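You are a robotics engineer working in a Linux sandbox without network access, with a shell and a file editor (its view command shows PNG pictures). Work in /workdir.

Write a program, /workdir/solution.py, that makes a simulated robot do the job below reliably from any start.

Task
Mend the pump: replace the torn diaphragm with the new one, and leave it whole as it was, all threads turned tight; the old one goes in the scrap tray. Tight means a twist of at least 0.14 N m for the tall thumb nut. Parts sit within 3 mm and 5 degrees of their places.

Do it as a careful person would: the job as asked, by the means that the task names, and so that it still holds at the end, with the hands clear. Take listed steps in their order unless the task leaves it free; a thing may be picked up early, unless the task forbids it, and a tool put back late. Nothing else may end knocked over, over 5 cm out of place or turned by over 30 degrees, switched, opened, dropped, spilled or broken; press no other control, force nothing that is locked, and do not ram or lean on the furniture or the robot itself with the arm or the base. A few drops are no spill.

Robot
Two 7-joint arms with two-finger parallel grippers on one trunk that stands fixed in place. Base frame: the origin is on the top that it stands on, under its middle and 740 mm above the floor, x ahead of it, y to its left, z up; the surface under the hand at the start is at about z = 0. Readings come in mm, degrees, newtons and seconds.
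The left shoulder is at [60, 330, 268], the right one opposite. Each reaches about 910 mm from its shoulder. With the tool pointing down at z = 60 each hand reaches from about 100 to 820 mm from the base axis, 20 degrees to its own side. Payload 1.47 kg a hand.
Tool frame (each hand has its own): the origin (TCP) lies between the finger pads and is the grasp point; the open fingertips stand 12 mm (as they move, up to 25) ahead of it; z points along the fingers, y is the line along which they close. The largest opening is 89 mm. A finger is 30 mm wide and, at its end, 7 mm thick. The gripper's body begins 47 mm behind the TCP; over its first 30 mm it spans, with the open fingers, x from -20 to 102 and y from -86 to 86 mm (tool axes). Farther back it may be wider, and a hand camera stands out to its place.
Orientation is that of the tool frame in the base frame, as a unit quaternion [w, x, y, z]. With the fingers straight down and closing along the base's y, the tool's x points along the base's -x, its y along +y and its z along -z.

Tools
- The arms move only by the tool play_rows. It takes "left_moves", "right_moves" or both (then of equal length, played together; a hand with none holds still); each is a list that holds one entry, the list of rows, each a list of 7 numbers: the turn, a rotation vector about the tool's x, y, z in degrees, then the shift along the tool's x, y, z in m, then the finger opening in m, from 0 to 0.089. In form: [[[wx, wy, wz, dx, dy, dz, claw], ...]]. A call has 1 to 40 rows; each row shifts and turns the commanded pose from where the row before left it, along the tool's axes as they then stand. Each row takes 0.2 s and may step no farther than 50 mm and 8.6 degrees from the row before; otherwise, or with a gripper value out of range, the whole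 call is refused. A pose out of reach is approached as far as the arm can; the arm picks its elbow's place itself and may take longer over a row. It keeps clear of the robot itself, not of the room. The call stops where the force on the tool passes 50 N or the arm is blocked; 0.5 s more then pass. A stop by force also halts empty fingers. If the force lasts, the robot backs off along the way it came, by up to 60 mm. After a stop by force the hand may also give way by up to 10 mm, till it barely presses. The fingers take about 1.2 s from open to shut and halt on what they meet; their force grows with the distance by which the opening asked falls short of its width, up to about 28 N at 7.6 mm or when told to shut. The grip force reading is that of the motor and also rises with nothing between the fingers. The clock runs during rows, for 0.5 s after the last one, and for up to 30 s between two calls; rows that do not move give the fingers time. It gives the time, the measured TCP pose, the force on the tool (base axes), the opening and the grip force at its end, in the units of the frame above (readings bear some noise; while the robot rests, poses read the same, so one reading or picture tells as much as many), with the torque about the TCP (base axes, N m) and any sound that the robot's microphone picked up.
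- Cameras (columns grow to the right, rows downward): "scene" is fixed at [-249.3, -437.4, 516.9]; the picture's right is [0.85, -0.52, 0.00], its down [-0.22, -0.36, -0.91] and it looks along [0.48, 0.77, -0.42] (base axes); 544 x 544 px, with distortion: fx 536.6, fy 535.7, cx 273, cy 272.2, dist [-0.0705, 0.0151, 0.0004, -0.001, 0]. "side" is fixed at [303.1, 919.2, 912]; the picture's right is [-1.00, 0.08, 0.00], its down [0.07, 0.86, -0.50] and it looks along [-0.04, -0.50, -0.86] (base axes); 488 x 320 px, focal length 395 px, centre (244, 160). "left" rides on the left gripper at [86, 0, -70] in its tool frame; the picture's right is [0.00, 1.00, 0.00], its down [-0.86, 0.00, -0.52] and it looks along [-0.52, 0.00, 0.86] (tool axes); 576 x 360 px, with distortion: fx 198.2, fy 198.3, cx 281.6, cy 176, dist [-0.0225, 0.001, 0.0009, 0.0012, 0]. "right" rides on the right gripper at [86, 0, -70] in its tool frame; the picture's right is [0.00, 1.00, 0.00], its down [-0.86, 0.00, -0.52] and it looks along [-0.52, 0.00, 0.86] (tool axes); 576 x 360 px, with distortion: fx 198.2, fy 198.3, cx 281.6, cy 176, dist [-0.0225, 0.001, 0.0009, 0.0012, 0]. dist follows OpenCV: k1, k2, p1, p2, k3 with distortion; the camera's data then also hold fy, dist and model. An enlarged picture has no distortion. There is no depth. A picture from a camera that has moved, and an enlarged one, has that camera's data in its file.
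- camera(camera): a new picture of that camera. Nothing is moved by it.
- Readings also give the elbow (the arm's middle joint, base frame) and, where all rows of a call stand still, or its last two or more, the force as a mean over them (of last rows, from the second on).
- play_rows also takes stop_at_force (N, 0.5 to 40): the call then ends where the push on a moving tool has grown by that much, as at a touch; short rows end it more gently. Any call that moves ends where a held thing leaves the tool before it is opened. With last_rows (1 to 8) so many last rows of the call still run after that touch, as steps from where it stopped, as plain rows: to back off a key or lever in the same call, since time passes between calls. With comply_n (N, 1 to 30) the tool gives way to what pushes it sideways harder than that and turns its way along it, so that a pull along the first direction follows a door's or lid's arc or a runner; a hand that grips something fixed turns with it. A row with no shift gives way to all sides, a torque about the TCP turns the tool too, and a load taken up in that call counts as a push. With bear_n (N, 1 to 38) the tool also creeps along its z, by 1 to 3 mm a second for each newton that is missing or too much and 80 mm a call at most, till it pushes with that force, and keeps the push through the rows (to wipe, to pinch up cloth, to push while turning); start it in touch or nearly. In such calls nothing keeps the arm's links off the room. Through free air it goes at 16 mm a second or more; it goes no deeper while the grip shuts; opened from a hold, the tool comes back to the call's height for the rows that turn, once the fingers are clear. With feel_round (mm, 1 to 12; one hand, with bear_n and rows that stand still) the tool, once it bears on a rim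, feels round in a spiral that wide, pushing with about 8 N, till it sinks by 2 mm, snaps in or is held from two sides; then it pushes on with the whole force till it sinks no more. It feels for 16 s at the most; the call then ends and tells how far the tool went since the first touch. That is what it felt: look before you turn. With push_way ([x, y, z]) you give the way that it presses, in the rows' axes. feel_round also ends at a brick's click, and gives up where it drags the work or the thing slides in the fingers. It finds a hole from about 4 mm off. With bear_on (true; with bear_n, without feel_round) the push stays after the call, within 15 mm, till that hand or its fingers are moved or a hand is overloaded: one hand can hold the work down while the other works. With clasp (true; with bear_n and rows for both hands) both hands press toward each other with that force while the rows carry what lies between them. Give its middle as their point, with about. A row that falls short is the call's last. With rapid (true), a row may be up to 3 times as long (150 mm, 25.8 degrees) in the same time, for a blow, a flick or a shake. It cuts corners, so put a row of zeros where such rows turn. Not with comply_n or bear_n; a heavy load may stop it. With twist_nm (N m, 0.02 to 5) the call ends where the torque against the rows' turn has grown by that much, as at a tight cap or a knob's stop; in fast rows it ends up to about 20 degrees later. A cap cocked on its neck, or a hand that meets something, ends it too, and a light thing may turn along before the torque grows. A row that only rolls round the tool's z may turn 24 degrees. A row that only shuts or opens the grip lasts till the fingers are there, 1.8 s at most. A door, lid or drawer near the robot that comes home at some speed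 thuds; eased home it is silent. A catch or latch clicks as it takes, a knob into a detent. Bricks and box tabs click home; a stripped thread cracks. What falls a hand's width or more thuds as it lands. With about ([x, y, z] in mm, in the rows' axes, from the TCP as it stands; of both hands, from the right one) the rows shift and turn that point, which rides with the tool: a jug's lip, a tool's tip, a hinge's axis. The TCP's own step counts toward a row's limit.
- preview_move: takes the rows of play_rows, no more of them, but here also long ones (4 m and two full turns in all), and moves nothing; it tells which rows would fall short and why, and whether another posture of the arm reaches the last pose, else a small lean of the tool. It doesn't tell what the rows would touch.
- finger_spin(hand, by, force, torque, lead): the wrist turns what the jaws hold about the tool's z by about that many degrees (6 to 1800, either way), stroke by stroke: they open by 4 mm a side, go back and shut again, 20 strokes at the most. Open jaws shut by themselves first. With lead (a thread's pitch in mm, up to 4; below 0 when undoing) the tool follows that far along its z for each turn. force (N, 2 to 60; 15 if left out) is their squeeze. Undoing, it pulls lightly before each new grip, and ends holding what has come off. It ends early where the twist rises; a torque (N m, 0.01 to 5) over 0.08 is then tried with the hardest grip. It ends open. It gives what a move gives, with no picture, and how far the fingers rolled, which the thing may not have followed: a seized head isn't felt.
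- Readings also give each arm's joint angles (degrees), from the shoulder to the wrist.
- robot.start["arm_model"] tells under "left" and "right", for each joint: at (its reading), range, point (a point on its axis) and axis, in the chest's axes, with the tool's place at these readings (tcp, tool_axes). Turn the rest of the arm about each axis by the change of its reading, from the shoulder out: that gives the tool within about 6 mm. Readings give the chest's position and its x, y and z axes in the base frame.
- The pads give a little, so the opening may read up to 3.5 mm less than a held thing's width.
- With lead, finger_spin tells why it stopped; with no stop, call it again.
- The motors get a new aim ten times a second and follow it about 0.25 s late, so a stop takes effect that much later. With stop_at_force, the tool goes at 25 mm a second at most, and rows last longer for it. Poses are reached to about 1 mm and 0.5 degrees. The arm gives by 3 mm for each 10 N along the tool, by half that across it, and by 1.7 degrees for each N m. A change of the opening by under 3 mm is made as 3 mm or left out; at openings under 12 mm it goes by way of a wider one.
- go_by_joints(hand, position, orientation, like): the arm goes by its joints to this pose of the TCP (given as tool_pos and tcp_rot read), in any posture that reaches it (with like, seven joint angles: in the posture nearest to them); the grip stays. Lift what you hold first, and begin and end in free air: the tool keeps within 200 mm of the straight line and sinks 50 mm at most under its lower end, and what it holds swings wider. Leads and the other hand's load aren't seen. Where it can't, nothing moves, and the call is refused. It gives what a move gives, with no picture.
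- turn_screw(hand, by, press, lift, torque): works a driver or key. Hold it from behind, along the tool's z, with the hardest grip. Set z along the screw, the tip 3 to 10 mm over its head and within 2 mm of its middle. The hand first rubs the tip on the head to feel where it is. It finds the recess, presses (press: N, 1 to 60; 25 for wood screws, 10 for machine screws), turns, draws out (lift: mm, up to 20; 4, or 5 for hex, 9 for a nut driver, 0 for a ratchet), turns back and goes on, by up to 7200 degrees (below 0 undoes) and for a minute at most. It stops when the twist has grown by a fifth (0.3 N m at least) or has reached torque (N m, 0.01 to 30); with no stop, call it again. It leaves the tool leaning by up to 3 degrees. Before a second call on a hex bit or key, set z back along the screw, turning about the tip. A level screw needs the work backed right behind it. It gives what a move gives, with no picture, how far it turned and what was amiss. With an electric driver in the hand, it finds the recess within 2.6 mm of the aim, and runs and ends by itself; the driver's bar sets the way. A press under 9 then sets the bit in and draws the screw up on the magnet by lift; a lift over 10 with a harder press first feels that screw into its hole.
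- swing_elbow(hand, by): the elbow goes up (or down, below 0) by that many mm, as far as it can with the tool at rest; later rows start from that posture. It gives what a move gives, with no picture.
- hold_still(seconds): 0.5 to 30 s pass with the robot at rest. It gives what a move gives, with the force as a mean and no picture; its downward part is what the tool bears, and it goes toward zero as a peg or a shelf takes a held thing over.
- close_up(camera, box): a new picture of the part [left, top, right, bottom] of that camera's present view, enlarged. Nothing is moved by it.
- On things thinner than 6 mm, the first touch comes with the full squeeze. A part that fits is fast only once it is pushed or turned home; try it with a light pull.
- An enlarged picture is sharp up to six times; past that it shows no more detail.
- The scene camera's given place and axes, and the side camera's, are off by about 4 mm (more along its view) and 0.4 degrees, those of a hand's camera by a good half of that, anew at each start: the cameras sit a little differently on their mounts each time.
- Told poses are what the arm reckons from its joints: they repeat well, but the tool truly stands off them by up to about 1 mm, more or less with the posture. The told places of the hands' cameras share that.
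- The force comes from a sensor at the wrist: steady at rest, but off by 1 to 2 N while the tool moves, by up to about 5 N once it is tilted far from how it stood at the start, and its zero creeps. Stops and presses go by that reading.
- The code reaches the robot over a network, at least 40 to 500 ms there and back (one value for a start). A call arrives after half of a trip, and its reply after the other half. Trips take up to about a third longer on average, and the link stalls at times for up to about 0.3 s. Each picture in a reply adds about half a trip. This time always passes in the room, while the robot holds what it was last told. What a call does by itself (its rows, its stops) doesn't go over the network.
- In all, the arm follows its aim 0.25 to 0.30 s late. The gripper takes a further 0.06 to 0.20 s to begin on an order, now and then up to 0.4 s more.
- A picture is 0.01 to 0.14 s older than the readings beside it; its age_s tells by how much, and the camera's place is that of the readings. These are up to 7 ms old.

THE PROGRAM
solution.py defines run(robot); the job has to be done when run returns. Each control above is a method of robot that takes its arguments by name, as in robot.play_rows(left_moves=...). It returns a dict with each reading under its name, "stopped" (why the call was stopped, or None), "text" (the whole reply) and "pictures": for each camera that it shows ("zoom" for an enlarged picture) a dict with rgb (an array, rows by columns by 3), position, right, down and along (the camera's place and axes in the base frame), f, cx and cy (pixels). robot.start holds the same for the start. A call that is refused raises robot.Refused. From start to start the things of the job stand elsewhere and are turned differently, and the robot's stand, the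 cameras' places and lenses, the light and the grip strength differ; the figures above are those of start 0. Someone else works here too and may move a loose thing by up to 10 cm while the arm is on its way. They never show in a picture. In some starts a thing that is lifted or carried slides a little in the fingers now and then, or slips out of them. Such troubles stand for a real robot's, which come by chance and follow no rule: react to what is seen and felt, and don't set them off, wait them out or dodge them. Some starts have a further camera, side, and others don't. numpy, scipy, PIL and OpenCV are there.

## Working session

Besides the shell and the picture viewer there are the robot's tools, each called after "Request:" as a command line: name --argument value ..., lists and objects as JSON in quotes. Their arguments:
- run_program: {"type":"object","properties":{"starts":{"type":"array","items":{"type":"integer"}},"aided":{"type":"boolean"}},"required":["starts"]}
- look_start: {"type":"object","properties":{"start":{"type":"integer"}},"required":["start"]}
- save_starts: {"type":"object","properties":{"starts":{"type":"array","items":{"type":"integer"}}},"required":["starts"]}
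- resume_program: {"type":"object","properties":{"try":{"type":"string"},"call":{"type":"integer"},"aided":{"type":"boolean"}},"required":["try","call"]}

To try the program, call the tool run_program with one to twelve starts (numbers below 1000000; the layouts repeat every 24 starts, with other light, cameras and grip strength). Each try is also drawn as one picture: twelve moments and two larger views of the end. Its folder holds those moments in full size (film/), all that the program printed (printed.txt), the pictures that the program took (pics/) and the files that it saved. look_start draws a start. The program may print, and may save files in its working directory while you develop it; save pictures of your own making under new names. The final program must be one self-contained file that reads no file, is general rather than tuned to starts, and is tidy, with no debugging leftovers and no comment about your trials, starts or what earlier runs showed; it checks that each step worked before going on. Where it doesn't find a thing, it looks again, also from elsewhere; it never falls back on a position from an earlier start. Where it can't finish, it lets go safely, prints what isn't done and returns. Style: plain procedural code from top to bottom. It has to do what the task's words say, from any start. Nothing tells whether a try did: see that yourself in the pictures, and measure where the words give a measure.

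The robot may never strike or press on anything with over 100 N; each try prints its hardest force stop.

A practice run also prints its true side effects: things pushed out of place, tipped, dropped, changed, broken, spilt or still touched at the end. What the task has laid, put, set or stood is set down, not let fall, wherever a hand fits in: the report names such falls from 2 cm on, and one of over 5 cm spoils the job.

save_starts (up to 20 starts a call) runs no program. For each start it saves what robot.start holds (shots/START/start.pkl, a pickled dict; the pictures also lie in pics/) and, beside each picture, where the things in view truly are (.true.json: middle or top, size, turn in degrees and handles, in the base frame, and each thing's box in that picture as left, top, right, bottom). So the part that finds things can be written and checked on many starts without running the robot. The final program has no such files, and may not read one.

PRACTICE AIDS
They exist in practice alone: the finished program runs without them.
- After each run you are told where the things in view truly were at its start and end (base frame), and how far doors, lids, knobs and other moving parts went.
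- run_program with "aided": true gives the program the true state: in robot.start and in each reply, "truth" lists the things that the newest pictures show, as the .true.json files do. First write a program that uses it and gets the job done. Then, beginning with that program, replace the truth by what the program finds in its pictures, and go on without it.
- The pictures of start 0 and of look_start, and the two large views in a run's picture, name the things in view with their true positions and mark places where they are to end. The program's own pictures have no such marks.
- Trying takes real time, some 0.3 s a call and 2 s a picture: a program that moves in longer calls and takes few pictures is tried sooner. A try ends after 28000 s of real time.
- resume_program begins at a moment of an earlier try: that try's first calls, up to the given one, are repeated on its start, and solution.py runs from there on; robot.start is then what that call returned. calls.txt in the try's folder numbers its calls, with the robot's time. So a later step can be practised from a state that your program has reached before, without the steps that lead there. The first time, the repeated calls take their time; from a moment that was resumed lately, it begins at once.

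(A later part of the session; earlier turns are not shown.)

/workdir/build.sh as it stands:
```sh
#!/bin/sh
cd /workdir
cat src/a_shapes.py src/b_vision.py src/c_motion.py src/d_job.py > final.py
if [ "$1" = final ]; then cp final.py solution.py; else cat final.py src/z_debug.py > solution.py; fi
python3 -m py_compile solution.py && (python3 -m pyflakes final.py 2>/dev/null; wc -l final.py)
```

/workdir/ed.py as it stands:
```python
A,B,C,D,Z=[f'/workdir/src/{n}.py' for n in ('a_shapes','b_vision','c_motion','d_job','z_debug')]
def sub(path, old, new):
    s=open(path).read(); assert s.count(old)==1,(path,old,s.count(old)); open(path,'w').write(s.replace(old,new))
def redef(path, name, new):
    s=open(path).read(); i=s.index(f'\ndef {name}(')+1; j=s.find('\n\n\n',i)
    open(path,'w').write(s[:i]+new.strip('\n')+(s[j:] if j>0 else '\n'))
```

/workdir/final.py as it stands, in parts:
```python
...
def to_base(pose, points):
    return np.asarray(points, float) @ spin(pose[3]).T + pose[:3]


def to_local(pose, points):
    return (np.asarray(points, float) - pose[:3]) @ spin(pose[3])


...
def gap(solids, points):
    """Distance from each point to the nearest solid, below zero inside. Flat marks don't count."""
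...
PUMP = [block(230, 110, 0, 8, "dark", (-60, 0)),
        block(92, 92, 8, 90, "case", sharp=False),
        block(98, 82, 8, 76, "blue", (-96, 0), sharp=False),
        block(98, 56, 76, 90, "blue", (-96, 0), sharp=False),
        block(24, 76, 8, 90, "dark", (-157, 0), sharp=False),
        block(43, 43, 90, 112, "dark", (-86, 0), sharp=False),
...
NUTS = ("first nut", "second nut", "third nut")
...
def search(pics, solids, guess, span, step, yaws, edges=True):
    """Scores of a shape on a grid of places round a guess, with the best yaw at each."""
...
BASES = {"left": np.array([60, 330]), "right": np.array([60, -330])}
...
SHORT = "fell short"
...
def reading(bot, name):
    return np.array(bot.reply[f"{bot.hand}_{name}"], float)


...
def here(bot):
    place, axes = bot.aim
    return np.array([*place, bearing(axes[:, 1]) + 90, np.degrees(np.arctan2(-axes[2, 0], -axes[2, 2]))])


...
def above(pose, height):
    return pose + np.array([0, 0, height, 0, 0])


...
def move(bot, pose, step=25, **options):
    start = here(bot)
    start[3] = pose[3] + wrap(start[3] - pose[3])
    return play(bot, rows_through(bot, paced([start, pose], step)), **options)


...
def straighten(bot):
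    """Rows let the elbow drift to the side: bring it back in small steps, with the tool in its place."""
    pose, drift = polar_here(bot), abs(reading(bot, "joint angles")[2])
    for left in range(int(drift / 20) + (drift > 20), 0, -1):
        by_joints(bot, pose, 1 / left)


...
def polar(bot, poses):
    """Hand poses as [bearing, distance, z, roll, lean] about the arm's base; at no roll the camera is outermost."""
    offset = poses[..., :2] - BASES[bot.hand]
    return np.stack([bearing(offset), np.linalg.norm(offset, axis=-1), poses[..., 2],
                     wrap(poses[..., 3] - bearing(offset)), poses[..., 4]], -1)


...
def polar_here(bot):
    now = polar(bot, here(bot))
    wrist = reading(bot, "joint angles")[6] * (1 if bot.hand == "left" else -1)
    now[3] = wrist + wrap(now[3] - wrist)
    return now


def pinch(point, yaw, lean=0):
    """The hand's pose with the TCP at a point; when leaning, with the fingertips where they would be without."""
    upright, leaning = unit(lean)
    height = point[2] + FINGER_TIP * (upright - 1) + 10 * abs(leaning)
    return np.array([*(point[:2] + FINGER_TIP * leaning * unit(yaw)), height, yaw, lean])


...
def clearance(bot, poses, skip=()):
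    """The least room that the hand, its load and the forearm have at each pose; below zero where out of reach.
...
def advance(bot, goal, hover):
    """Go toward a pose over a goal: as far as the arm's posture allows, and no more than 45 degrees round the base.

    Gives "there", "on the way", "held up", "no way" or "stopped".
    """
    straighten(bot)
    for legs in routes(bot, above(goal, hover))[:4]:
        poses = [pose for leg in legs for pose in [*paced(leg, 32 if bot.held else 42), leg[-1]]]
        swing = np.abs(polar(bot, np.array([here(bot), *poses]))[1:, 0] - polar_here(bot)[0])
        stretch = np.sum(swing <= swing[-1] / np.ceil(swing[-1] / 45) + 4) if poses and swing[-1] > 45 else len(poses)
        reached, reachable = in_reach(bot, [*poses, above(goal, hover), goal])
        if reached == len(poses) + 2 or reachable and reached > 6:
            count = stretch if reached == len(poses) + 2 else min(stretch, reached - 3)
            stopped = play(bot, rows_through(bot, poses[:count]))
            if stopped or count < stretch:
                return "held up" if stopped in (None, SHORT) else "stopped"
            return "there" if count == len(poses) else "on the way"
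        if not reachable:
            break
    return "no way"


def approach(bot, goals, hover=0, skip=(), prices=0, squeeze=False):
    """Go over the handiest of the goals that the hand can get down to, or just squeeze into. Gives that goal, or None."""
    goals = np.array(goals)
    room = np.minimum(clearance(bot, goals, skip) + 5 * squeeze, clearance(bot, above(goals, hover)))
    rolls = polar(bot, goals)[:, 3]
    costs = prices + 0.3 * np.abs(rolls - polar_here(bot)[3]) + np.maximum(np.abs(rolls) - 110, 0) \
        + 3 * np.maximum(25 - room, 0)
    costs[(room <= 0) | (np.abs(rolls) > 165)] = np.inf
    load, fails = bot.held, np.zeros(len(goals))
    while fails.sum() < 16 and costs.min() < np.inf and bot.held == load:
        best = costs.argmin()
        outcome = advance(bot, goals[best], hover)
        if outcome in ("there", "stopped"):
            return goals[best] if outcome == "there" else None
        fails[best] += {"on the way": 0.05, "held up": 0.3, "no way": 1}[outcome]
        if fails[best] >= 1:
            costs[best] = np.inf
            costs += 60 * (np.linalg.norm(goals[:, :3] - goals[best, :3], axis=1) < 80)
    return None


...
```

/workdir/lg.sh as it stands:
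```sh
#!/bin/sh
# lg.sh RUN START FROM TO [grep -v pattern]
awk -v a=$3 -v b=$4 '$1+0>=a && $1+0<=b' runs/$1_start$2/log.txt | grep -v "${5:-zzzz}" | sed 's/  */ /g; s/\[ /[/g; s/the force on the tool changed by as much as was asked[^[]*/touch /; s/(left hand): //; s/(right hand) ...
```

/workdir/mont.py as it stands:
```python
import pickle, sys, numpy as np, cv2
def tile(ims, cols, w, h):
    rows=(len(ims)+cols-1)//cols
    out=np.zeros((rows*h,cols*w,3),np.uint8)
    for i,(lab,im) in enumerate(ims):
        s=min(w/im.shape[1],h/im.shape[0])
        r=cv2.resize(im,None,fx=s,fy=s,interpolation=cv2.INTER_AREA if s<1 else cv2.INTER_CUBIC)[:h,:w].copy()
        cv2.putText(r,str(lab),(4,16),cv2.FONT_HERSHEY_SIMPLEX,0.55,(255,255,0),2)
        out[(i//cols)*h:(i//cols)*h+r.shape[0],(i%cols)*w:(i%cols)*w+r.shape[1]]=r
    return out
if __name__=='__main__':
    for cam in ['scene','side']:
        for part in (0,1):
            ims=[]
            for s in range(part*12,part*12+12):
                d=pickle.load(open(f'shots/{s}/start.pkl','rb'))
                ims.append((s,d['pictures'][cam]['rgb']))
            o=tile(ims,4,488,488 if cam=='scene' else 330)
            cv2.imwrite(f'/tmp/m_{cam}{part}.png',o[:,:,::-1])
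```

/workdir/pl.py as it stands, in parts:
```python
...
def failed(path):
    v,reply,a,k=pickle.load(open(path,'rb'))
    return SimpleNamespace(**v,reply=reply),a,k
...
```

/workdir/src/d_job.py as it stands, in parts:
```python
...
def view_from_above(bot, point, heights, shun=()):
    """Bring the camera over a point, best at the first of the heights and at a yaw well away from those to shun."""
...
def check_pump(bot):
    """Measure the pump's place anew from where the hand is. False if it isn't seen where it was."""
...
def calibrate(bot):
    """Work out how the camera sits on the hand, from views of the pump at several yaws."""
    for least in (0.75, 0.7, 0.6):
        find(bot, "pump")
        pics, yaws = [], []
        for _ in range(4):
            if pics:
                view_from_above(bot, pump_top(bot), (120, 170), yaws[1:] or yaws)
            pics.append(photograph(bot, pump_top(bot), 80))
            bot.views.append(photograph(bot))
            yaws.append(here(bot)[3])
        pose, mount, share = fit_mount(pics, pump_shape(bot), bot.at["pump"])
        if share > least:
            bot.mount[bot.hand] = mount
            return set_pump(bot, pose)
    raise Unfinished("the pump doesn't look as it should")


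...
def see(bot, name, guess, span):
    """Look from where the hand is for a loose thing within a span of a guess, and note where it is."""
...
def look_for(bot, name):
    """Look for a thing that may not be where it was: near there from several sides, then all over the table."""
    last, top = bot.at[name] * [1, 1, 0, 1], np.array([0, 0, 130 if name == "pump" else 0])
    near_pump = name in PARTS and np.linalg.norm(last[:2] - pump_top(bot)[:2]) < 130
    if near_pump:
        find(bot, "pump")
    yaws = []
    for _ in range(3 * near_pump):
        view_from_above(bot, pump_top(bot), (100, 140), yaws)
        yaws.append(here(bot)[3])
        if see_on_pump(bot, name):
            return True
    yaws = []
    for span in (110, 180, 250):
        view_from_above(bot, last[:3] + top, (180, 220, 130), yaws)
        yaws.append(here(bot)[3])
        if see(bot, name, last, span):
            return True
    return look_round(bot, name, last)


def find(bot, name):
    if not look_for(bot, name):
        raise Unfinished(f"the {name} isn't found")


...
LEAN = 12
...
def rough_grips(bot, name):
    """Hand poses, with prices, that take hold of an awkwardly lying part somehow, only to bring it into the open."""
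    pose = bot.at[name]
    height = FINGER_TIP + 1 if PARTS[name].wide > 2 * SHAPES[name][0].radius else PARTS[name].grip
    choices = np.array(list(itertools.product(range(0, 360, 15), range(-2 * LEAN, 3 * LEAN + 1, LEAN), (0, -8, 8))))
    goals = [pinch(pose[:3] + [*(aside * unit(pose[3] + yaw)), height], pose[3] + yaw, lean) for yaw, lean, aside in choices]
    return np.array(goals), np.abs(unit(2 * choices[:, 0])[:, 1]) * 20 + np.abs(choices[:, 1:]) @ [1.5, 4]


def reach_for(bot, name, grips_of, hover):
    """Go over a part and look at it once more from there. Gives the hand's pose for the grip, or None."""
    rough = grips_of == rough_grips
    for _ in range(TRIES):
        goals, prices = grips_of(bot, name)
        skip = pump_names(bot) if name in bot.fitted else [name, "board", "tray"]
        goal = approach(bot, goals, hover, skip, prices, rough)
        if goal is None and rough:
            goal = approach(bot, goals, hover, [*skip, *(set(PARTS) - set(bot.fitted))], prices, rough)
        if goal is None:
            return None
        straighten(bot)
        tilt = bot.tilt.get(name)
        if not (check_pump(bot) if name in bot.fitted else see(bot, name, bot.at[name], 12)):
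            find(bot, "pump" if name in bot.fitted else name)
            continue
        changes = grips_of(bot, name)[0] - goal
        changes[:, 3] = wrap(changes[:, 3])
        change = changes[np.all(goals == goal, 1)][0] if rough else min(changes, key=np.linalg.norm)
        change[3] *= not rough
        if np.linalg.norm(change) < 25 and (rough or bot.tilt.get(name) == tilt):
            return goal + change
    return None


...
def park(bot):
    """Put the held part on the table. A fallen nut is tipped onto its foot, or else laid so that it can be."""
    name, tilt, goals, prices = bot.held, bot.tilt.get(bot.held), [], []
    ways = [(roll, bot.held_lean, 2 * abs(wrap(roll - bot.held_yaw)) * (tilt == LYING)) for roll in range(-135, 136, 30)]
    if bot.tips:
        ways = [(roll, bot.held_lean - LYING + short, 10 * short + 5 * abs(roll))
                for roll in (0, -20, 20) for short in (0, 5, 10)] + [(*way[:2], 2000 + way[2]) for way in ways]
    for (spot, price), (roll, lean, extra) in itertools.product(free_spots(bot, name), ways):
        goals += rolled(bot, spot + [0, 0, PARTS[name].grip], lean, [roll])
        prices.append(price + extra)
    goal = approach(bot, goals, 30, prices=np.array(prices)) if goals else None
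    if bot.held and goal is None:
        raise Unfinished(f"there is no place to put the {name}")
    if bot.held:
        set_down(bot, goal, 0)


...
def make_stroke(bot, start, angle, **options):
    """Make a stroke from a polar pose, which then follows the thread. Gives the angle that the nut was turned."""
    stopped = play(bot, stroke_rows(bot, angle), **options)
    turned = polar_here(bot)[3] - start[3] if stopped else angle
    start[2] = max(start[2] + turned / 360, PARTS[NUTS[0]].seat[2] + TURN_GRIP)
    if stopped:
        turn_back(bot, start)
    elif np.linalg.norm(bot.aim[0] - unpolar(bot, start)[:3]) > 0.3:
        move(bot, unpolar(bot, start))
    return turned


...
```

```bash
cd /workdir; ./lg.sh 024 1029 220 326 "refine\|locate" | head -50
```

```text
 220.9 TURNED 6.67 dev 1.4 J [5. -82. 50. 157. 50. 97. 70.]
 224.7 unscrew -> None cpu1.5
 224.7 > pick_up first nut
 229.9 approach <(6, 5)> 30 [0. 0. 0. 0. 0. 0.] False -> [128.56 -100.06 173.4 453.36 0. ] 
 232.8 STRAIGHT 34 -> [72. -48. 1. 160. 1. 69. -21.]
 232.8 pic call 123 at [128.5 -100. 203.4] roll 20 elb 6 TRUTH [('tall thum', [129.0, -100.0, 160.0], -4.0, 0), ('pump leaf', [-188.0, -311.0, 133.0], 69.0, 0)]
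 236.9 lower [128.93 -99.56 173.77 453.32 0. ] 5 -> 173.70 
 240.0 lower [128.93 -99.56 182.77 453.32 0. ] 5 -> 182.50 
 241.6 pick_up -> True 
 241.6 > park
 241.6 INJECT first nut [129.4, -100.0, 230.7]
 245.5 LOST first nut [129.3 -100. 230.6]
 245.5 STOP the held thing left the tool [129.3 -100. 230.6] F [-0.1 0.3 0.3] T 0.01 w 0.0
 245.5 approach 30 -> None 
 245.5 park -> None 
 245.5 > look_for first nut
 245.5 > look_for pump
 247.8 approach -> [150.36 -102.53 310. 100. 0. ] 
 247.8 pic call 133 at [150.2 -102.2 310.3] roll 32 elb -12 TRUTH [('tall thum', [129.0, -100.0, 160.0], -15.0, 0)]
 247.8 look_for -> True cpu1.1
 251.3 approach -> [150.64 -102.91 230.11 100. 0. ] 
 251.3 pic call 136 at [150.3 -102.6 230.3] roll 32 elb -14
 251.3 see_on_pump first nut -> True 
 251.3 look_for -> True cpu1.3
 251.3 > pick_up first nut
 255.9 approach <(6, 5)> 30 [0. 0. 0. 0. 0. 0.] False -> [129.34 -100. 173.11 453.52 0. ] 
 255.9 pic call 140 at [129. -99.8 203.5] roll 20 elb 7
 260.1 lower [129.24 -99.69 173.22 453.38 0. ] 5 -> 173.30 
 263.0 STOP row 2 touch [129.5 -99.6 173.5] F [0.2 0.3 0.7] T 0.0 w 21.3
 263.0 lower [129.24 -99.69 182.22 453.38 0. ] 5 -> 173.50 
 266.5 pick_up -> False 
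 266.5 > unscrew first nut
 269.5 approach <(21, 5)> 24 <(21,)> False -> [129.24 -99.69 184.72 88.27 0. ] 
 269.5 pic call 151 at [128.8 -99.4 208.8] roll 15 elb 14
 273.0 lower [128.9 -99.73 185.17 88.34 0. ] 5 -> 185.40 
 275.6 straddle first nut 1 -> (240, -135.05) 
 300.7 TURNED 2.67 dev 0.9 J [38. -55. 32. 160. 26. 72. 96.]
 303.8 unscrew -> None 
 303.8 > pick_up first nut
 306.8 approach <(6, 5)> 30 [0. 0. 0. 0. 0. 0.] False -> [128.9 -99.73 173.67 453.37 0. ] 
 306.8 pic call 166 at [128.8 -99.9 203.9] roll 20 elb 11 TRUTH [('tall thum', [129.0, -100.0, 160.0], -14.0, 0)]
 310.9 lower [128.94 -99.57 173.47 453.4 0. ] 5 -> 173.10 
 313.7 STOP row 2 touch [129.6 -100.1 173.4] F [0.3 0.3 0.9] T -0.01 w 21.3
 313.7 lower [128.94 -99.57 182.47 453.4 0. ] 5 -> 173.40 
 317.3 pick_up -> False 
 317.3 > unscrew first nut
 320.3 approach <(21, 5)> 24 <(21,)> False -> [128.94 -99.57 184.97 88.35 0. ] 
 320.3 pic call 177 at [128.5 -99.6 209.2] roll 15 elb 17
 323.8 lower [128.94 -99.92 185.4 88.32 0. ] 5 -> 185.30 
```

```bash
cd /workdir; for r in 018 019 020 021 022 023 024; do for d in runs/${r}_start*; do [ -f $d/log.txt ] && n=$(grep -c "> unscrew" $d/log.txt) && [ $n -ne 3 ] && echo -n "$(basename $d):$n "; done; done; echo; ls runs | cut -d_ -f1 | uniq -c | tr '\n' ' '; ./lg.sh 024 1029 450 470 "refine\|locate" | head -20
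```

```text
020_start8:5 022_start19:5 023_start1024:4 023_start1029:4 023_start1030:4 023_start1031:4 023_start1034:5 024_start1029:7 024_start1031:5 024_start1032:4 024_start1034:4 
      1 003       1 004       1 005       6 006       1 007       1 008       1 009       2 010      12 011      12 012      12 013      12 014       2 015      12 016       1 017       1 018       6 019      12 020       1 021      12 022      12 023      12 024  451.5 TURNED 2.67 dev 0.7 J [36. -55. 33. 160. 28. 73. 95.]
 454.6 unscrew -> None 
 454.6 > pick_up first nut
 457.7 approach <(6, 5)> 30 [0. 0. 0. 0. 0. 0.] False -> [128.84 -99.57 174.07 453.37 0. ] 
 457.7 pic call 244 at [128.6 -99.3 203.6] roll 20 elb 17 TRUTH [('tall thum', [129.0, -100.0, 160.0], -155.0, 0)]
 461.8 lower [128.85 -99.6 173.76 453.31 0. ] 5 -> 173.50 
 464.6 lower [128.85 -99.6 182.76 453.31 0. ] 5 -> 182.60 
 466.3 pick_up -> True 
 466.3 > park
 466.3 INJECT first nut [166.6, -47.5, 230.9]
```

```bash
cd /workdir; for d in 020_start8 022_start19 024_start1031 024_start1032; do echo == $d; grep -E "> unscrew|TURNED|LOST|pick_up -> |STOP.*row [123] " runs/$d/log.txt | sed 's/  */ /g; s/the force on the tool changed by as much as was asked[^[]*/touch /' | cut -c1-120 | head -22; done; grep -o "('tall thum', \[129.0, -100.0, 160.0\], [-0-9.]*" runs/024_start1029/log.txt | head
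```

```text
== 020_start8
 87.4 > unscrew first nut
 183.0 STOP row 3 (left hand): touch [123.6 51.4 177.2] F [ 0.1 -1.8 -1. ] T -0.01 w 21.6
 186.9 pick_up -> False 
 186.9 > unscrew first nut
 236.2 STOP row 2 (left hand): touch [123. 50.6 174.5] F [0.1 0.2 0.2] T 0.0 w 21.6
 240.2 pick_up -> False 
 240.2 > unscrew first nut
 291.2 pick_up -> True 
 302.0 > unscrew second nut
 393.1 pick_up -> True 
 403.9 > unscrew third nut
 506.9 pick_up -> True 
 534.2 LOST pump head [ 94.9 74.4 216.4]
 534.2 pick_up -> False 
 551.5 pick_up -> True 
 578.4 pick_up -> True 
 605.7 pick_up -> True 
 642.5 pick_up -> True 
 672.1 pick_up -> True 
 688.5 STOP row 2 (left hand): it sank and bears again, or is held from two sides; the comm [ 96.3 75.8 146.6] F [-0.2 0
 704.8 pick_up -> True 
 751.0 pick_up -> True 
== 022_start19
 88.5 > unscrew first nut
 186.1 STOP row 3 (left hand): touch [121.4 107.9 179. ] F [ 0. -1.2 0.2] T 0.0 w 21.6
 190.0 pick_up -> False 
 190.0 > unscrew first nut
 237.6 STOP row 2 (left hand): touch [121.5 107.1 174.1] F [ 0.5 -2.6 0. ] T -0.01 w 21.6
 241.5 pick_up -> False 
 241.5 > unscrew first nut
 289.1 pick_up -> True 
 299.2 > unscrew second nut
 388.8 pick_up -> True 
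 400.8 > unscrew third nut
 488.1 pick_up -> True 
 513.4 pick_up -> True 
 544.6 pick_up -> True 
 572.3 pick_up -> True 
 614.5 pick_up -> True cpu1.1
 649.8 pick_up -> True 
 682.0 pick_up -> True 
 700.8 STOP row 2 (left hand): it sank and bears again, or is held from two sides; the comm [ 91.8 132. 167.4] F [-0.2 -
 714.9 pick_up -> True 
 805.5 STOP row 3 (left hand): the torque grew by the amount asked; the commanded pose is n [122.8 107.1 181.6] F [ 1. -
 826.7 pick_up -> True 
== 024_start1031
 89.7 > unscrew first nut
 274.8 TURNED 6.84 dev 1.2 J [ 23. -66. -9. 167. -15. 89. -32.]
 291.3 LOST first nut [210.9 340.5 200.4]
 291.3 pick_up -> False 
 307.1 STOP row 2 (left hand): touch [206.9 336.2 173.1] F [-0.1 -0.2 0.5] T 0.0 w 21.1
 310.4 pick_up -> False 
 310.4 > unscrew first nut
 388.9 TURNED 2.8 dev 0.9 J [ 3. -60. -6. 165. -3. 87. 7.]
 402.5 pick_up -> True 
 407.6 LOST first nut [281.9 453. 119.6]
 435.7 > unscrew second nut
 507.1 TURNED 6.67 dev 0.8 J [ 3. -62. -18. 166. -16. 76. -104.]
 522.1 pick_up -> True 
 527.1 LOST second nut [273.2 473.6 56.2]
 557.4 > unscrew third nut
 742.2 TURNED 6.84 dev 1.3 J [-18. -70. 3. 169. -5. 89. -44.]
 757.5 LOST third nut [183.9 395.2 199.1]
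 757.5 pick_up -> False 
 773.5 STOP row 2 (left hand): touch [185.3 395.8 175.1] F [1.4 0. 0.8] T -0.02 w 21.1
 777.2 pick_up -> False 
 777.2 > unscrew third nut
 854.4 TURNED 2.8 dev 1.1 J [-18. -69. 4. 169. -5. 89. -44.]
== 024_start1032
 116.5 > unscrew first nut
 195.0 TURNED 6.67 dev 1.1 J [ 51. -81. -40. 164. -40. 94. -76.]
 213.2 LOST first nut [252.7 340.3 197.5]
 213.2 pick_up -> False 
 231.9 STOP row 3 (left hand): touch [252.8 339.9 173.3] F [ 0.1 -0.3 0. ] T 0.0 w 21.1
 235.9 pick_up -> False 
 235.9 > unscrew first nut
 271.8 TURNED 2.67 dev 0.9 J [ 50. -81. -40. 164. -39. 94. -78.]
 288.8 pick_up -> True 
 300.7 > unscrew second nut
 376.5 TURNED 6.67 dev 1.0 J [ 38. -63. -43. 158. -38. 80. -84.]
 395.1 pick_up -> True 
 401.0 LOST second nut [390.4 335.9 213.1]
 406.2 > unscrew third nut
 481.9 TURNED 6.67 dev 1.0 J [ 10. -72. -27. 167. -26. 84. -93.]
 497.6 pick_up -> True 
 527.5 pick_up -> True 
 556.2 pick_up -> True 
 561.2 LOST valve plate [274.9 259.2 247.3]
('tall thum', [129.0, -100.0, 160.0], -4.0
('tall thum', [129.0, -100.0, 160.0], -15.0
('tall thum', [129.0, -100.0, 160.0], -14.0
('tall thum', [129.0, -100.0, 160.0], -155.0
('tall thum', [129.0, -100.0, 160.0], 168.0
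```

```bash
cd /workdir; cat > /tmp/dev.py <<'E'
import pickle,glob,numpy as np,re,sys
out=[]
for d in sorted(glob.glob('runs/02[24]_start*')):
    L=open(d+'/log.txt').read().splitlines()
    for i,l in enumerate(L[:-1]):
        m=re.search(r'approach (?:<\(\d+, 5\)> )?([\d.]+) .*-> \[(.*)\]',l)
        if m and 'pic call' in L[i+1]:
            g=np.array(m[2].split(),float); g[2]+=float(m[1])
            p=np.array(re.search(r' at \[(.*?)\]',L[i+1])[1].split(),float)
            out.append((np.linalg.norm(p-g[:3]),d,l.split()[0],(p-g[:3]).round(1),g.round(0)))
e=np.array([o[0] for o in out]); print(len(e),np.percentile(e,[50,90,95,99]))
for o in sorted(out,key=lambda o:-o[0])[:30]: print(round(o[0],1),o[1][5:],*o[2:])
E
python3 /tmp/dev.py
```

```text
549 [0.72828566 1.46188501 1.89507388 2.86446366]
4.7 022_start19 579.1 [-2.4  3.  -2.7] [333. 513.  90. 139.   0.]
4.1 022_start22 705.0 [-3.3  2.  -1.5] [372. 624.  92.  43.  12.]
3.9 022_start18 580.6 [ 1.9  0.3 -3.4] [193. 238. 205. 314.  12.]
3.4 022_start9 445.3 [ 1.2 -0.  -3.2] [361. 569.  90.  83.   0.]
2.9 022_start21 920.6 [-0.4 -1.1 -2.7] [117. -36. 211. 109.   0.]
2.9 022_start21 508.5 [-1.6 -0.1  2.4] [ 187. -614.   90.   -6.    0.]
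2.9 024_start1031 1043.9 [ 0.5 -2.6  1.1] [523. 422. 102.  -3.   0.]
2.8 024_start1034 176.4 [2.3 0.8 1.4] [222. 343. 204. 131.   0.]
2.7 022_start9 431.4 [ 0.9 -0.4 -2.5] [205. 176. 202. 362.   0.]
2.7 022_start23 660.0 [-1.9  1.6  0.8] [214. 379. 204. 382.  12.]
2.6 024_start1029 1897.2 [-0.  -1.4  2.2] [116. -36. 211. -26.   0.]
2.5 024_start1029 1902.1 [ 0.2 -1.1  2.2] [115. -36. 211. -26.   0.]
2.5 024_start1034 99.4 [2.3 0.5 0.6] [222. 344. 205. 110.   0.]
2.4 024_start1029 1892.7 [-0.6 -0.7  2.2] [116. -36. 211. -26.   0.]
2.3 022_start3 531.7 [ 1.9 -0.9 -1. ] [135. 200. 217. 363.   0.]
2.3 024_start1024 502.2 [-2.1  0.4  0.7] [ 198. -583.   90.   14.    0.]
2.2 024_start1031 951.6 [-2.2  0.2  0.5] [461. 617.  92.  50.  12.]
2.2 024_start1031 938.0 [-1.5 -1.5 -0.4] [217. 377. 203. 385.  12.]
2.2 022_start23 622.3 [ 0.9 -1.7 -1. ] [461. 619.  92.  36.  12.]
2.1 022_start12 538.0 [-0.6  0.5  2. ] [330. 298. 203. 607.   0.]
2.1 022_start9 538.7 [-0.1  1.8 -1.1] [205. 176. 203. 426.   0.]
2.0 022_start3 298.6 [-1.5 -1.1  0.7] [100. 215. 205. -71.  12.]
2.0 022_start3 729.7 [-0.   0.7 -1.9] [138. 161. 214. 248.   0.]
2.0 024_start1035 714.8 [-1.3  0.7 -1.3] [136. 197. 203. 272.  12.]
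2.0 022_start3 580.5 [0.2 0.1 2. ] [436. 643.  92.  10.  12.]
1.9 024_start1035 741.2 [-0.2  0.8 -1.8] [435. 647.  92.  10.  12.]
1.9 022_start19 563.7 [ 0.4  1.8 -0.6] [ 91. 131. 201. 382.   0.]
1.9 024_start1029 1674.8 [-0.3 -1.8  0.4] [ 129. -100.  211.   73.    0.]
1.9 024_start1025 578.2 [1.5 0.  1.1] [ 175.  -95.  102. -120.    0.]
1.8 024_start1033 696.1 [ 1.5  0.2 -1.1] [ 306. -153.  102.  -47.    0.]
```

```bash
cd /workdir; cat pl.py; for s in 1027 1028 1031 1035; do echo == $s; ls runs/024_start$s/*.pkl | tr '\n' ' '; grep -o "('vacuum pu', [^)]*)" runs/024_start$s/log.txt | tail -1; done; grep -h "approach 30 -> .* -[45][0-9]\.[0-9 ]*\]" runs/02[34]*/log.txt | sed 's/  */ /g' | cut -c1-80 | head -24
```

```text
import sys,json,glob,time,os,pickle
sys.path.insert(0,'dev')
import vis
from mont import tile
exec(''.join(open(f'src/{f}.py').read() for f in ('a_shapes','b_vision','c_motion','d_job')))
np.set_printoptions(suppress=True,precision=1,linewidth=200)
def loadp(f,opening=89,mount=np.zeros(6),tint=None): return prepare(vis.loadpic(f),mount,opening,tint)
def views_of(d,n=8):
    fs=sorted((f for f in glob.glob(d+'/pics/*.png') if ('left' in f[-9:] or 'right' in f[-10:]) and '/000_' not in f),key=lambda f:int(os.path.basename(f).split('_')[0]))[:n]
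    return [loadp(f) for f in fs]
def failed(path):
    v,reply,a,k=pickle.load(open(path,'rb'))
    return SimpleNamespace(**v,reply=reply),a,k
def pics_of(d):
    M=pickle.load(open(d+'/meta.pkl','rb'))
    fs=sorted((f for f in glob.glob(d+'/pics/*.png') if '/000_' not in f),key=lambda f:int(os.path.basename(f).split('_')[0]))
    return list(zip(fs,M))
== 1027
runs/024_start1027/fail1.pkl runs/024_start1027/fail2.pkl runs/024_start1027/fail3.pkl runs/024_start1027/meta.pkl ('vacuum pu', [126.0, 178.0, 78.0], -127.0, 0)
== 1028
runs/024_start1028/fail1.pkl runs/024_start1028/fail2.pkl runs/024_start1028/fail3.pkl runs/024_start1028/meta.pkl ('vacuum pu', [270.0, 273.0, 78.0], -171.0, 0)
== 1031
runs/024_start1031/fail1.pkl runs/024_start1031/fail2.pkl runs/024_start1031/fail3.pkl runs/024_start1031/meta.pkl ('vacuum pu', [272.0, 368.0, 78.0], 173.0, 0)
== 1035
runs/024_start1035/fail1.pkl runs/024_start1035/fail2.pkl runs/024_start1035/fail3.pkl runs/024_start1035/meta.pkl ('vacuum pu', [196.0, 204.0, 78.0], -177.0, 0)
 910.6 approach 30 -> [238.78 -11.5 24.2 -62.37 -54. ] 
 933.7 approach 30 -> [238.78 -11.5 24.2 -62.37 -54. ] 
 780.2 approach 30 -> [241.06 695.13 22.93 63.62 -59. ] cpu1.1
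1061.5 approach 30 -> [217.39 649.18 24.2 63.75 -54. ] cpu1.6
1076.8 approach 30 -> [414.65 488.25 25.68 24.05 -47. ] 
 955.5 approach 30 -> [397.81 472.14 24.66 22.82 -52. ] 
1637.8 approach 30 -> [-168.85 -43. 24.2 128.57 -54. ] cpu2.0
1499.0 approach 30 -> [314.87 571.06 24.66 22.35 -52. ] 
 847.0 approach 30 -> [ 203.89 -128.51 24.66 -51.81 -52. ] 
 880.7 approach 30 -> [ 203.89 -128.51 24.66 -51.81 -52. ] 
```

```bash
cd /workdir; cat > t9.py <<'E'
exec(open('pl.py').read())
for s,name,at in ((1028,'first nut',(332,351)),(1031,'first nut',(295,446)),(1035,'first nut',(158,128)),(1027,'first nut',(43,197))):
    bot,a,k=failed(f'runs/024_start{s}/fail3.pkl')
    bot.held=None; bot.opening=38
    for n in NUTS:
        if n not in bot.fitted: bot.at.pop(n,None)
    p=np.array([*at,0.])
    print(s,'local',to_local(bot.at['pump'],p),'r',np.linalg.norm(p[:2]-BASES[bot.hand]).round(),'gap',gap(PUMP,to_local(bot.at['pump'],p+[0,0,12])).round(),list(bot.fitted))
    for lean in range(-60,61,12):
        goals=np.array([pinch(p+[0,0,26],yaw,lean) for yaw in range(0,360,10)])
        r0=clearance(bot,goals,['board','tray']); r1=clearance(bot,above(goals,55))
        r=np.minimum(r0+5,r1); i=r.argmax()
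        print('  ',lean,'best',r[i].round(),'low',r0.max().round(),'roll',polar(bot,goals)[i,3].round(),'n',(r>0).sum(),end=';')
    print()
E
python3 t9.py; grep -n "LOST\|Unfinished" runs/024_start1031/log.txt | head; ./lg.sh 024 1031 1300 1400 "refine\|locate " | head -30
```

```text
1028 local [-132.3  -68.9   -0.6] r 273.0 gap 14.0 ['new diaphragm', 'valve plate', 'pump head', 'first nut']
   -60 best 13.0 low 8.0 roll -89.0 n 8;   -48 best 11.0 low 6.0 roll -88.0 n 8;   -36 best 7.0 low 2.0 roll -87.0 n 7;   -24 best 0.0 low -5.0 roll -116.0 n 1;   -12 best -3.0 low -8.0 roll -65.0 n 0;   0 best -2.0 low -7.0 roll 96.0 n 0;   12 best 0.0 low -5.0 roll 95.0 n 1;   24 best 4.0 low -1.0 roll 94.0 n 6;   36 best 7.0 low 2.0 roll 93.0 n 7;   48 best -7.0 low -12.0 roll 34.0 n 0;   60 best -32.0 low -37.0 roll -4.0 n 0;
1031 local [-72.1 -81.9  -0.5] r 262.0 gap 27.0 ['new diaphragm', 'valve plate', 'pump head']
   -60 best 20.0 low 15.0 roll -139.0 n 14;   -48 best 21.0 low 16.0 roll -129.0 n 13;   -36 best 17.0 low 12.0 roll -129.0 n 12;   -24 best 1.0 low -4.0 roll -108.0 n 4;   -12 best -13.0 low -18.0 roll -67.0 n 0;   0 best 2.0 low -3.0 roll 54.0 n 1;   12 best 12.0 low 7.0 roll 53.0 n 9;   24 best 15.0 low 10.0 roll 52.0 n 11;   36 best 18.0 low 13.0 roll 51.0 n 12;   48 best -7.0 low -12.0 roll -15.0 n 0;   60 best -32.0 low -37.0 roll -24.0 n 0;
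1035 local [-18.   74.4  -0.3] r 225.0 gap 20.0 ['torn diaphragm', 'valve plate', 'pump head']
   -60 best 13.0 low 9.0 roll 147.0 n 3;   -48 best 14.0 low 10.0 roll 156.0 n 4;   -36 best -5.0 low -10.0 roll 174.0 n 0;   -24 best -21.0 low -26.0 roll 97.0 n 0;   -12 best -21.0 low -26.0 roll 105.0 n 0;   0 best -31.0 low -36.0 roll -46.0 n 0;   12 best -9.0 low -14.0 roll -55.0 n 0;   24 best 8.0 low 3.0 roll -25.0 n 7;   36 best 11.0 low 6.0 roll -24.0 n 5;   48 best -7.0 low -12.0 roll -43.0 n 0;   60 best -32.0 low -37.0 roll -121.0 n 0;
1027 local [-23.9 -76.    0. ] r 134.0 gap 21.0 ['new diaphragm', 'valve plate', 'pump head', 'first nut']
   -60 best 17.0 low 12.0 roll 76.0 n 7;   -48 best 11.0 low 7.0 roll 85.0 n 4;   -36 best -15.0 low -20.0 roll 103.0 n 0;   -24 best -20.0 low -23.0 roll 130.0 n 0;   -12 best -100.0 low -100.0 roll 99.0 n 0;   0 best -100.0 low -100.0 roll 97.0 n 0;   12 best -100.0 low -100.0 roll 95.0 n 0;   24 best -20.0 low -23.0 roll -50.0 n 0;   36 best 2.0 low 0.0 roll -77.0 n 2;   48 best -7.0 low -12.0 roll -95.0 n 0;   60 best -32.0 low -37.0 roll -115.0 n 0;
62: 291.3      LOST first nut [210.9 340.5 200.4]
101: 407.6        LOST first nut [281.9 453.  119.6]
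154: 527.1        LOST second nut [273.2 473.6  56.2]
205: 757.5      LOST third nut [183.9 395.2 199.1]
1301.0 STRAIGHT -36 -> [-11. -62. -7. 160. -7. 81. -154.]
1304.7 approach -> [295.95 483.39 180. 280. 0. ] 
1304.7 pic call 614 at [295.3 483.2 179.8] roll -113 elb 11
1304.7 locate_nut [302.9 444. 0. 350. ] 110 -> ([302.9 443. 0. 350. ], 0.87, 76) cpu1.2
1304.7 look_for -> True cpu5.2
1313.5 approach <(432, 5)> 55 <(432,)> True -> [303.77 447.91 26.55 440. 12. ] 
1313.5 pic call 617 at [302.7 447.1 81.6] roll 54 elb -16
1313.5 locate_nut [302.9 443. 0. 350. ] 12 -> ([301.9 442. 0. 350. ], 0.63, 76) 
1313.5 > look_for first nut
1313.5 > look_for pump
1318.0 approach -> [192.34 339.57 310. 60. 0. ] 
1318.0 pic call 620 at [192.8 338.8 310.7] roll 56 elb -121
1318.0 look_for -> True cpu1.0
1320.9 approach -> [192.26 339.9 229.88 60. 0. ] 
1320.9 pic call 623 at [192.1 338.9 230.4] roll 56 elb -123
1320.9 pic call 624 at [192.1 338.9 230.4] roll 56 elb -123
1320.9 locate_nut [212.26 374.54 140.88 172.75] 45 -> ([264.26 407.54 140.88 90. ], 0.46, 76) 
1320.9 see_on_pump first nut -> False 
1326.1 approach -> [181.62 400.25 229.88 320. 0. ] 
1326.1 pic call 627 at [181. 399.1 230.3] roll -70 elb 168
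1326.1 pic call 628 at [181. 399.1 230.3] roll -70 elb 168
1326.1 locate_nut [212.26 374.54 140.88 172.75] 45 -> ([268.26 380.54 140.88 80. ], 0.57, 76) 
1326.1 see_on_pump first nut -> False 
1331.3 approach -> [242.9 400.25 229.88 220. 0. ] 
1331.3 pic call 631 at [242.8 399.5 230.4] roll -161 elb 264
1331.3 pic call 632 at [242.8 399.5 230.4] roll -161 elb 264
1331.3 locate_nut [212.26 374.54 140.88 172.75] 45 -> ([261.26 373.54 140.88 190. ], 0.38, 76) 
1331.3 see_on_pump first nut -> False 
1335.4 STRAIGHT -36 -> [-11. -62. -7. 160. -6. 81. -154.]
1339.0 approach -> [295.95 482.39 180. 280. 0. ] 
```

```bash
cd /workdir; grep -n "> put_on first nut" runs/024_start1035/log.txt runs/024_start1027/log.txt | head; ./lg.sh 024 1035 235 362 "refine\|locate \|pic call\|STRAIGHT" | cut -c1-150 | tail -32
```

```text
runs/024_start1035/log.txt:305: 903.0  > put_on first nut
runs/024_start1035/log.txt:1294:2408.3  > put_on first nut
runs/024_start1027/log.txt:265: 706.5  > put_on first nut
 236.9 approach -> [143.53 241.22 229.86 260. 0. ] 
 236.9 locate_nut [136.58 201.83 140.86 182.55] 45 -> ([184.58 175.83 140.86 50. ], 0.40, 76) 
 236.9 see_on_pump first nut -> False 
 243.8 approach -> [96.58 201.83 229.86 0. 0. ] 
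 243.8 locate_nut [136.58 201.83 140.86 182.55] 45 -> ([191.58 226.83 140.86 90. ], 0.49, 76) 
 243.8 see_on_pump first nut -> False 
 254.0 approach -> [143.53 162.44 229.86 100. 0. ] 
 254.0 locate_nut [136.58 201.83 140.86 182.55] 45 -> ([123.58 258.83 140.86 40. ], 0.35, 76) 
 254.0 see_on_pump first nut -> False 
 263.3 approach -> [144.86 63.89 180. 40. 0. ] 
 263.3 locate_nut [175.5 89.6 0. 0. ] 110 -> ([157.5 129.6 0. 0. ], 0.82, 180) cpu1.3
 263.3 look_for -> True cpu5.5
 263.3 take_off -> None cpu8.1
 263.3 > take_off second nut
 263.3 > unscrew second nut
 270.8 approach <(21, 5)> 24 <(21,)> False -> [171.34 219.96 180.36 60.34 0. ] 
 274.9 lower [170.68 219.57 180.91 60.07 0. ] 5 -> 181.00 
 278.8 straddle second nut 1 -> (240, -225.05) 
 343.8 TURNED 6.67 dev 1.2 J [114. -104. -39. 166. -42. 114. -60.]
 348.0 unscrew -> None 
 348.0 > pick_up second nut
 351.5 approach <(6, 5)> 30 [0. 0. 0. 0. 0. 0.] False -> [170.68 219.57 173.41 52.77 0. ] 
 356.3 lower [170.7 220.08 173.48 53.06 0. ] 5 -> 173.90 
 359.8 lower [170.7 220.08 182.48 53.06 0. ] 5 -> 183.40 
 361.6 pick_up -> True 
 361.6 > park
 361.6 INJECT second nut [147.9, 65.5, 213.8]
```

```bash
cd /workdir; t=$(grep "> put_on first nut" runs/024_start1035/log.txt | head -1 | awk '{print $1}'); ./lg.sh 024 1035 $t $(python3 -c "print($t+260)") "refine\|locate \|pic call\|STRAIGHT" | cut -c1-150 | head -60
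```

```text
 903.0 insert -> None cpu1.8
 903.0 put_on -> None cpu2.2
 903.0 > put_on first nut
 903.0 > pick_up first nut
 910.5 approach <(96, 5)> 55 <(96,)> False -> [157.5 119.84 27.99 270. 24. ] 
 918.5 locate_nut [157.5 129.6 0. 0. ] 12 -> ([158.5 124.6 0. 270. ], 0.45, 76) 
 918.5 > look_for first nut
 918.5 > look_for pump
 923.9 approach -> [129.1 241.58 310. 280. 0. ] 
 923.9 look_for -> True 
 928.8 approach -> [144.13 240.84 229.88 260. 0. ] 
 928.8 locate_nut [137.19 201.45 140.88 182.85] 45 -> ([190.19 209.45 140.88 90. ], 0.47, 76) 
 928.8 see_on_pump first nut -> False 
 935.4 approach -> [97.19 201.45 229.88 0. 0. ] 
 935.4 locate_nut [137.19 201.45 140.88 182.85] 45 -> ([191.19 226.45 140.88 90. ], 0.63, 76) 
 935.4 see_on_pump first nut -> False 
 942.4 approach -> [144.13 162.06 229.88 100. 0. ] 
 942.4 locate_nut [137.19 201.45 140.88 182.85] 45 -> ([191.19 198.45 140.88 280. ], 0.44, 76) 
 942.4 see_on_pump first nut -> False 
 952.1 approach -> [126.86 103.89 180. 40. 0. ] 
 952.1 locate_nut [157.5 129.6 0. 0. ] 110 -> ([158.5 128.6 0. 0. ], 0.87, 180) cpu1.1
 952.1 look_for -> True cpu4.9
 961.0 approach <(96, 5)> 55 <(96,)> False -> [158.5 118.84 27.99 270. 24. ] 
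 965.9 locate_nut [158.5 128.6 0. 0. ] 12 -> ([158.5 124.6 0. 270. ], 0.44, 76) 
 965.9 > look_for first nut
 965.9 > look_for pump
 971.2 approach -> [130.24 240.84 310. 280. 0. ] 
 971.2 look_for -> True 
 975.7 approach -> [144.28 240.86 229.96 260. 0. ] 
 975.7 locate_nut [137.33 201.46 140.96 182.87] 45 -> ([190.33 209.46 140.96 90. ], 0.46, 76) 
 975.7 see_on_pump first nut -> False 
 982.3 approach -> [97.33 201.46 229.96 0. 0. ] 
 982.3 locate_nut [137.33 201.46 140.96 182.87] 45 -> ([191.33 226.46 140.96 90. ], 0.62, 76) 
 982.3 see_on_pump first nut -> False 
 989.2 approach -> [144.28 162.07 229.96 100. 0. ] 
 989.2 locate_nut [137.33 201.46 140.96 182.87] 45 -> ([191.33 199.46 140.96 280. ], 0.46, 76) 
 989.2 see_on_pump first nut -> False 
 998.8 approach -> [127.86 102.89 180. 40. 0. ] 
 998.8 locate_nut [158.5 128.6 0. 0. ] 110 -> ([158.5 128.6 0. 0. ], 0.85, 180) cpu1.1
 998.8 look_for -> True cpu4.9
1007.9 approach <(96, 5)> 55 <(96,)> False -> [158.5 118.84 27.99 270. 24. ] 
1012.6 locate_nut [158.5 128.6 0. 0. ] 12 -> ([158.5 124.6 0. 270. ], 0.45, 76) 
1012.6 > look_for first nut
1012.6 > look_for pump
1017.8 approach -> [130.39 240.86 310. 280. 0. ] 
1017.8 look_for -> True 
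1022.3 approach -> [144.18 240.97 229.99 260. 0. ] 
1022.3 locate_nut [137.24 201.58 140.99 182.92] 45 -> ([190.24 209.58 140.99 90. ], 0.47, 76) 
1022.3 see_on_pump first nut -> False 
1028.9 approach -> [97.24 201.58 229.99 0. 0. ] 
1028.9 locate_nut [137.24 201.58 140.99 182.92] 45 -> ([191.24 226.58 140.99 90. ], 0.62, 76) 
1028.9 see_on_pump first nut -> False 
1036.0 approach -> [144.18 162.19 229.99 100. 0. ] 
1036.0 locate_nut [137.24 201.58 140.99 182.92] 45 -> ([191.24 198.58 140.99 280. ], 0.43, 76) 
1036.0 see_on_pump first nut -> False 
1045.6 approach -> [127.86 102.89 180. 40. 0. ] 
1045.6 locate_nut [158.5 128.6 0. 0. ] 110 -> ([158.5 128.6 0. 0. ], 0.85, 180) cpu1.1
1045.6 look_for -> True cpu4.9
1054.4 approach <(96, 5)> 55 <(96,)> False -> [158.5 118.84 27.99 270. 24. ] 
1059.3 locate_nut [158.5 128.6 0. 0. ] 12 -> ([158.5 124.6 0. 270. ], 0.45, 76) 
```

```bash
cd /workdir; cp -r src src_v4; cat > /tmp/e.py <<'E'
exec(open('/workdir/ed.py').read())
sub(C,'''    """Rows let the elbow drift to the side: bring it back in small steps, with the tool in its place."""
    pose, drift = polar_here(bot), abs(reading(bot, "joint angles")[2])
    for left in range(int(drift / 20) + (drift > 20), 0, -1):
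''','''    """Rows let the elbow drift to the side and stops blur the aim: set both right, with the tool in its place."""
    pose, drift = polar_here(bot), abs(reading(bot, "joint angles")[2])
    amiss = drift > 20 or np.linalg.norm(reading(bot, "tool_pos") - pose_point(bot)) > 1.6
    for left in range(int(drift / 20) + amiss, 0, -1):
'''.replace('pose_point(bot)','bot.aim[0]'))
sub(C,'''    Gives "there", "on the way", "held up", "no way" or "stopped".
    """
    straighten(bot)
''','''    Gives "there", "on the way", "held up" or "no way". If the arm meets something, it backs off the way it came.
    """
    load = bot.held
    straighten(bot)
''')
sub(C,'''            if stopped or count < stretch:
                return "held up" if stopped in (None, SHORT) else "stopped"
''','''            if stopped not in (None, SHORT) and bot.held == load:
                passed = np.linalg.norm(np.delete(poses[:count] - here(bot), 3, 1), axis=1).argmin()
                for back in (2, 4):
                    move(bot, poses[max(passed - back, 0)])
                return "no way"
            if stopped or count < stretch:
                return "held up"
''')
sub(C,'''        if outcome in ("there", "stopped"):
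            return goals[best] if outcome == "there" else None
''','''        if outcome == "there":
            return goals[best]
''')
sub(D,'''    if near_pump:
        find(bot, "pump")
    yaws = []
''','''    yaws = []
''')
sub(D,'''    for span in (110, 180, 250):
        view_from_above(bot, last[:3] + top, (180, 220, 130), yaws)
        yaws.append(here(bot)[3])
        if see(bot, name, last, span):
            return True
''','''    beside_pump = [(np.append(to_base(bot.at["pump"], [x, y, 0]), 0) * [1, 1, 0, 1], 90) for x in (10, -130) for y in (-100, 100)]
    for spot, span in [(last, 110), (last, 180), (last, 250), *beside_pump * (name in NUTS)]:
        view_from_above(bot, spot[:3] + top, (180, 220, 130), yaws[-2:])
        yaws.append(here(bot)[3])
        if see(bot, name, spot, span):
            return True
''')
sub(D,'''    """Go over a part and look at it once more from there. Gives the hand's pose for the grip, or None."""
    rough = grips_of == rough_grips
''','''    """Go over a part and look at it once more from there. Gives the hand's pose for the grip, or None.

    If it doesn't show from there, it will do that it has just been found in the same place from elsewhere.
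    """
    rough, unmoved = grips_of == rough_grips, False
''')
sub(D,'''        tilt = bot.tilt.get(name)
        if not (check_pump(bot) if name in bot.fitted else see(bot, name, bot.at[name], 12)):
            find(bot, "pump" if name in bot.fitted else name)
            continue
''','''        tilt, place = bot.tilt.get(name), bot.at[name][:3]
        if not (check_pump(bot) if name in bot.fitted else see(bot, name, bot.at[name], 12) or unmoved):
            find(bot, "pump" if name in bot.fitted else name)
            unmoved = np.linalg.norm(bot.at[name][:3] - place) < 8
            continue
''')
sub(D,'''        prices.append(price + extra)
''','''        cramped = max(400 - np.linalg.norm(spot[:2] - BASES[bot.hand]), 0) * (lean < -2 * LEAN)
        prices.append(price + extra + 5 * cramped)
''')
sub(D,'range(-2 * LEAN, 3 * LEAN + 1, LEAN)','range(-4 * LEAN, 3 * LEAN + 1, LEAN)')
E
python3 /tmp/e.py; ./build.sh; grep -n "def check_pump" -A 14 src/d_job.py | head -5; grep -n "bot.at\[name\], bot.tilt" src/d_job.py
```

```text
1506 final.py
118:def check_pump(bot):
119-    """Measure the pump's place anew from where the hand is. False if it isn't seen where it was."""
120-    pics, solids, slack = [photograph(bot, pump_top(bot) + [0, 0, 15], 75)], pump_shape(bot), (1.5, 1.5, 0.5, 0.7)
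121-    fits = [refine(pics, solids, bot.at["pump"], slack)]
122-    if fits[0][2] < 0.68:
173:    bot.at[name], bot.tilt[name] = np.array([*pose[:2], height, pose[3]]), tilt
271:    part, pose, tilt = PARTS[name], bot.at[name], bot.tilt.get(name)
```

```bash
cd /workdir; cat > /tmp/e.py <<'E'
exec(open('/workdir/ed.py').read())
sub(D,'''    beside_pump = [(np.append(to_base(bot.at["pump"], [x, y, 0]), 0) * [1, 1, 0, 1], 90) for x in (10, -130) for y in (-100, 100)]
    for spot, span in [(last, 110), (last, 180), (last, 250), *beside_pump * (name in NUTS)]:
''','''    beside_pump = [np.array([*to_base(bot.at["pump"], [x, y, 0])[:2], 0, 0]) for x in (10, -130) for y in (-100, 100)]
    for spot, span in [(last, 110), (last, 180), (last, 250), *[(spot, 90) for spot in beside_pump if name in NUTS]]:
''')
E
python3 /tmp/e.py; ./build.sh; tail -3 solution.py
```

```text
1506 final.py
    try: _run0(robot)
    except Exception: _log(_tb.format_exc()); raise
    _log('END cpu', round(_t.process_time()))
```

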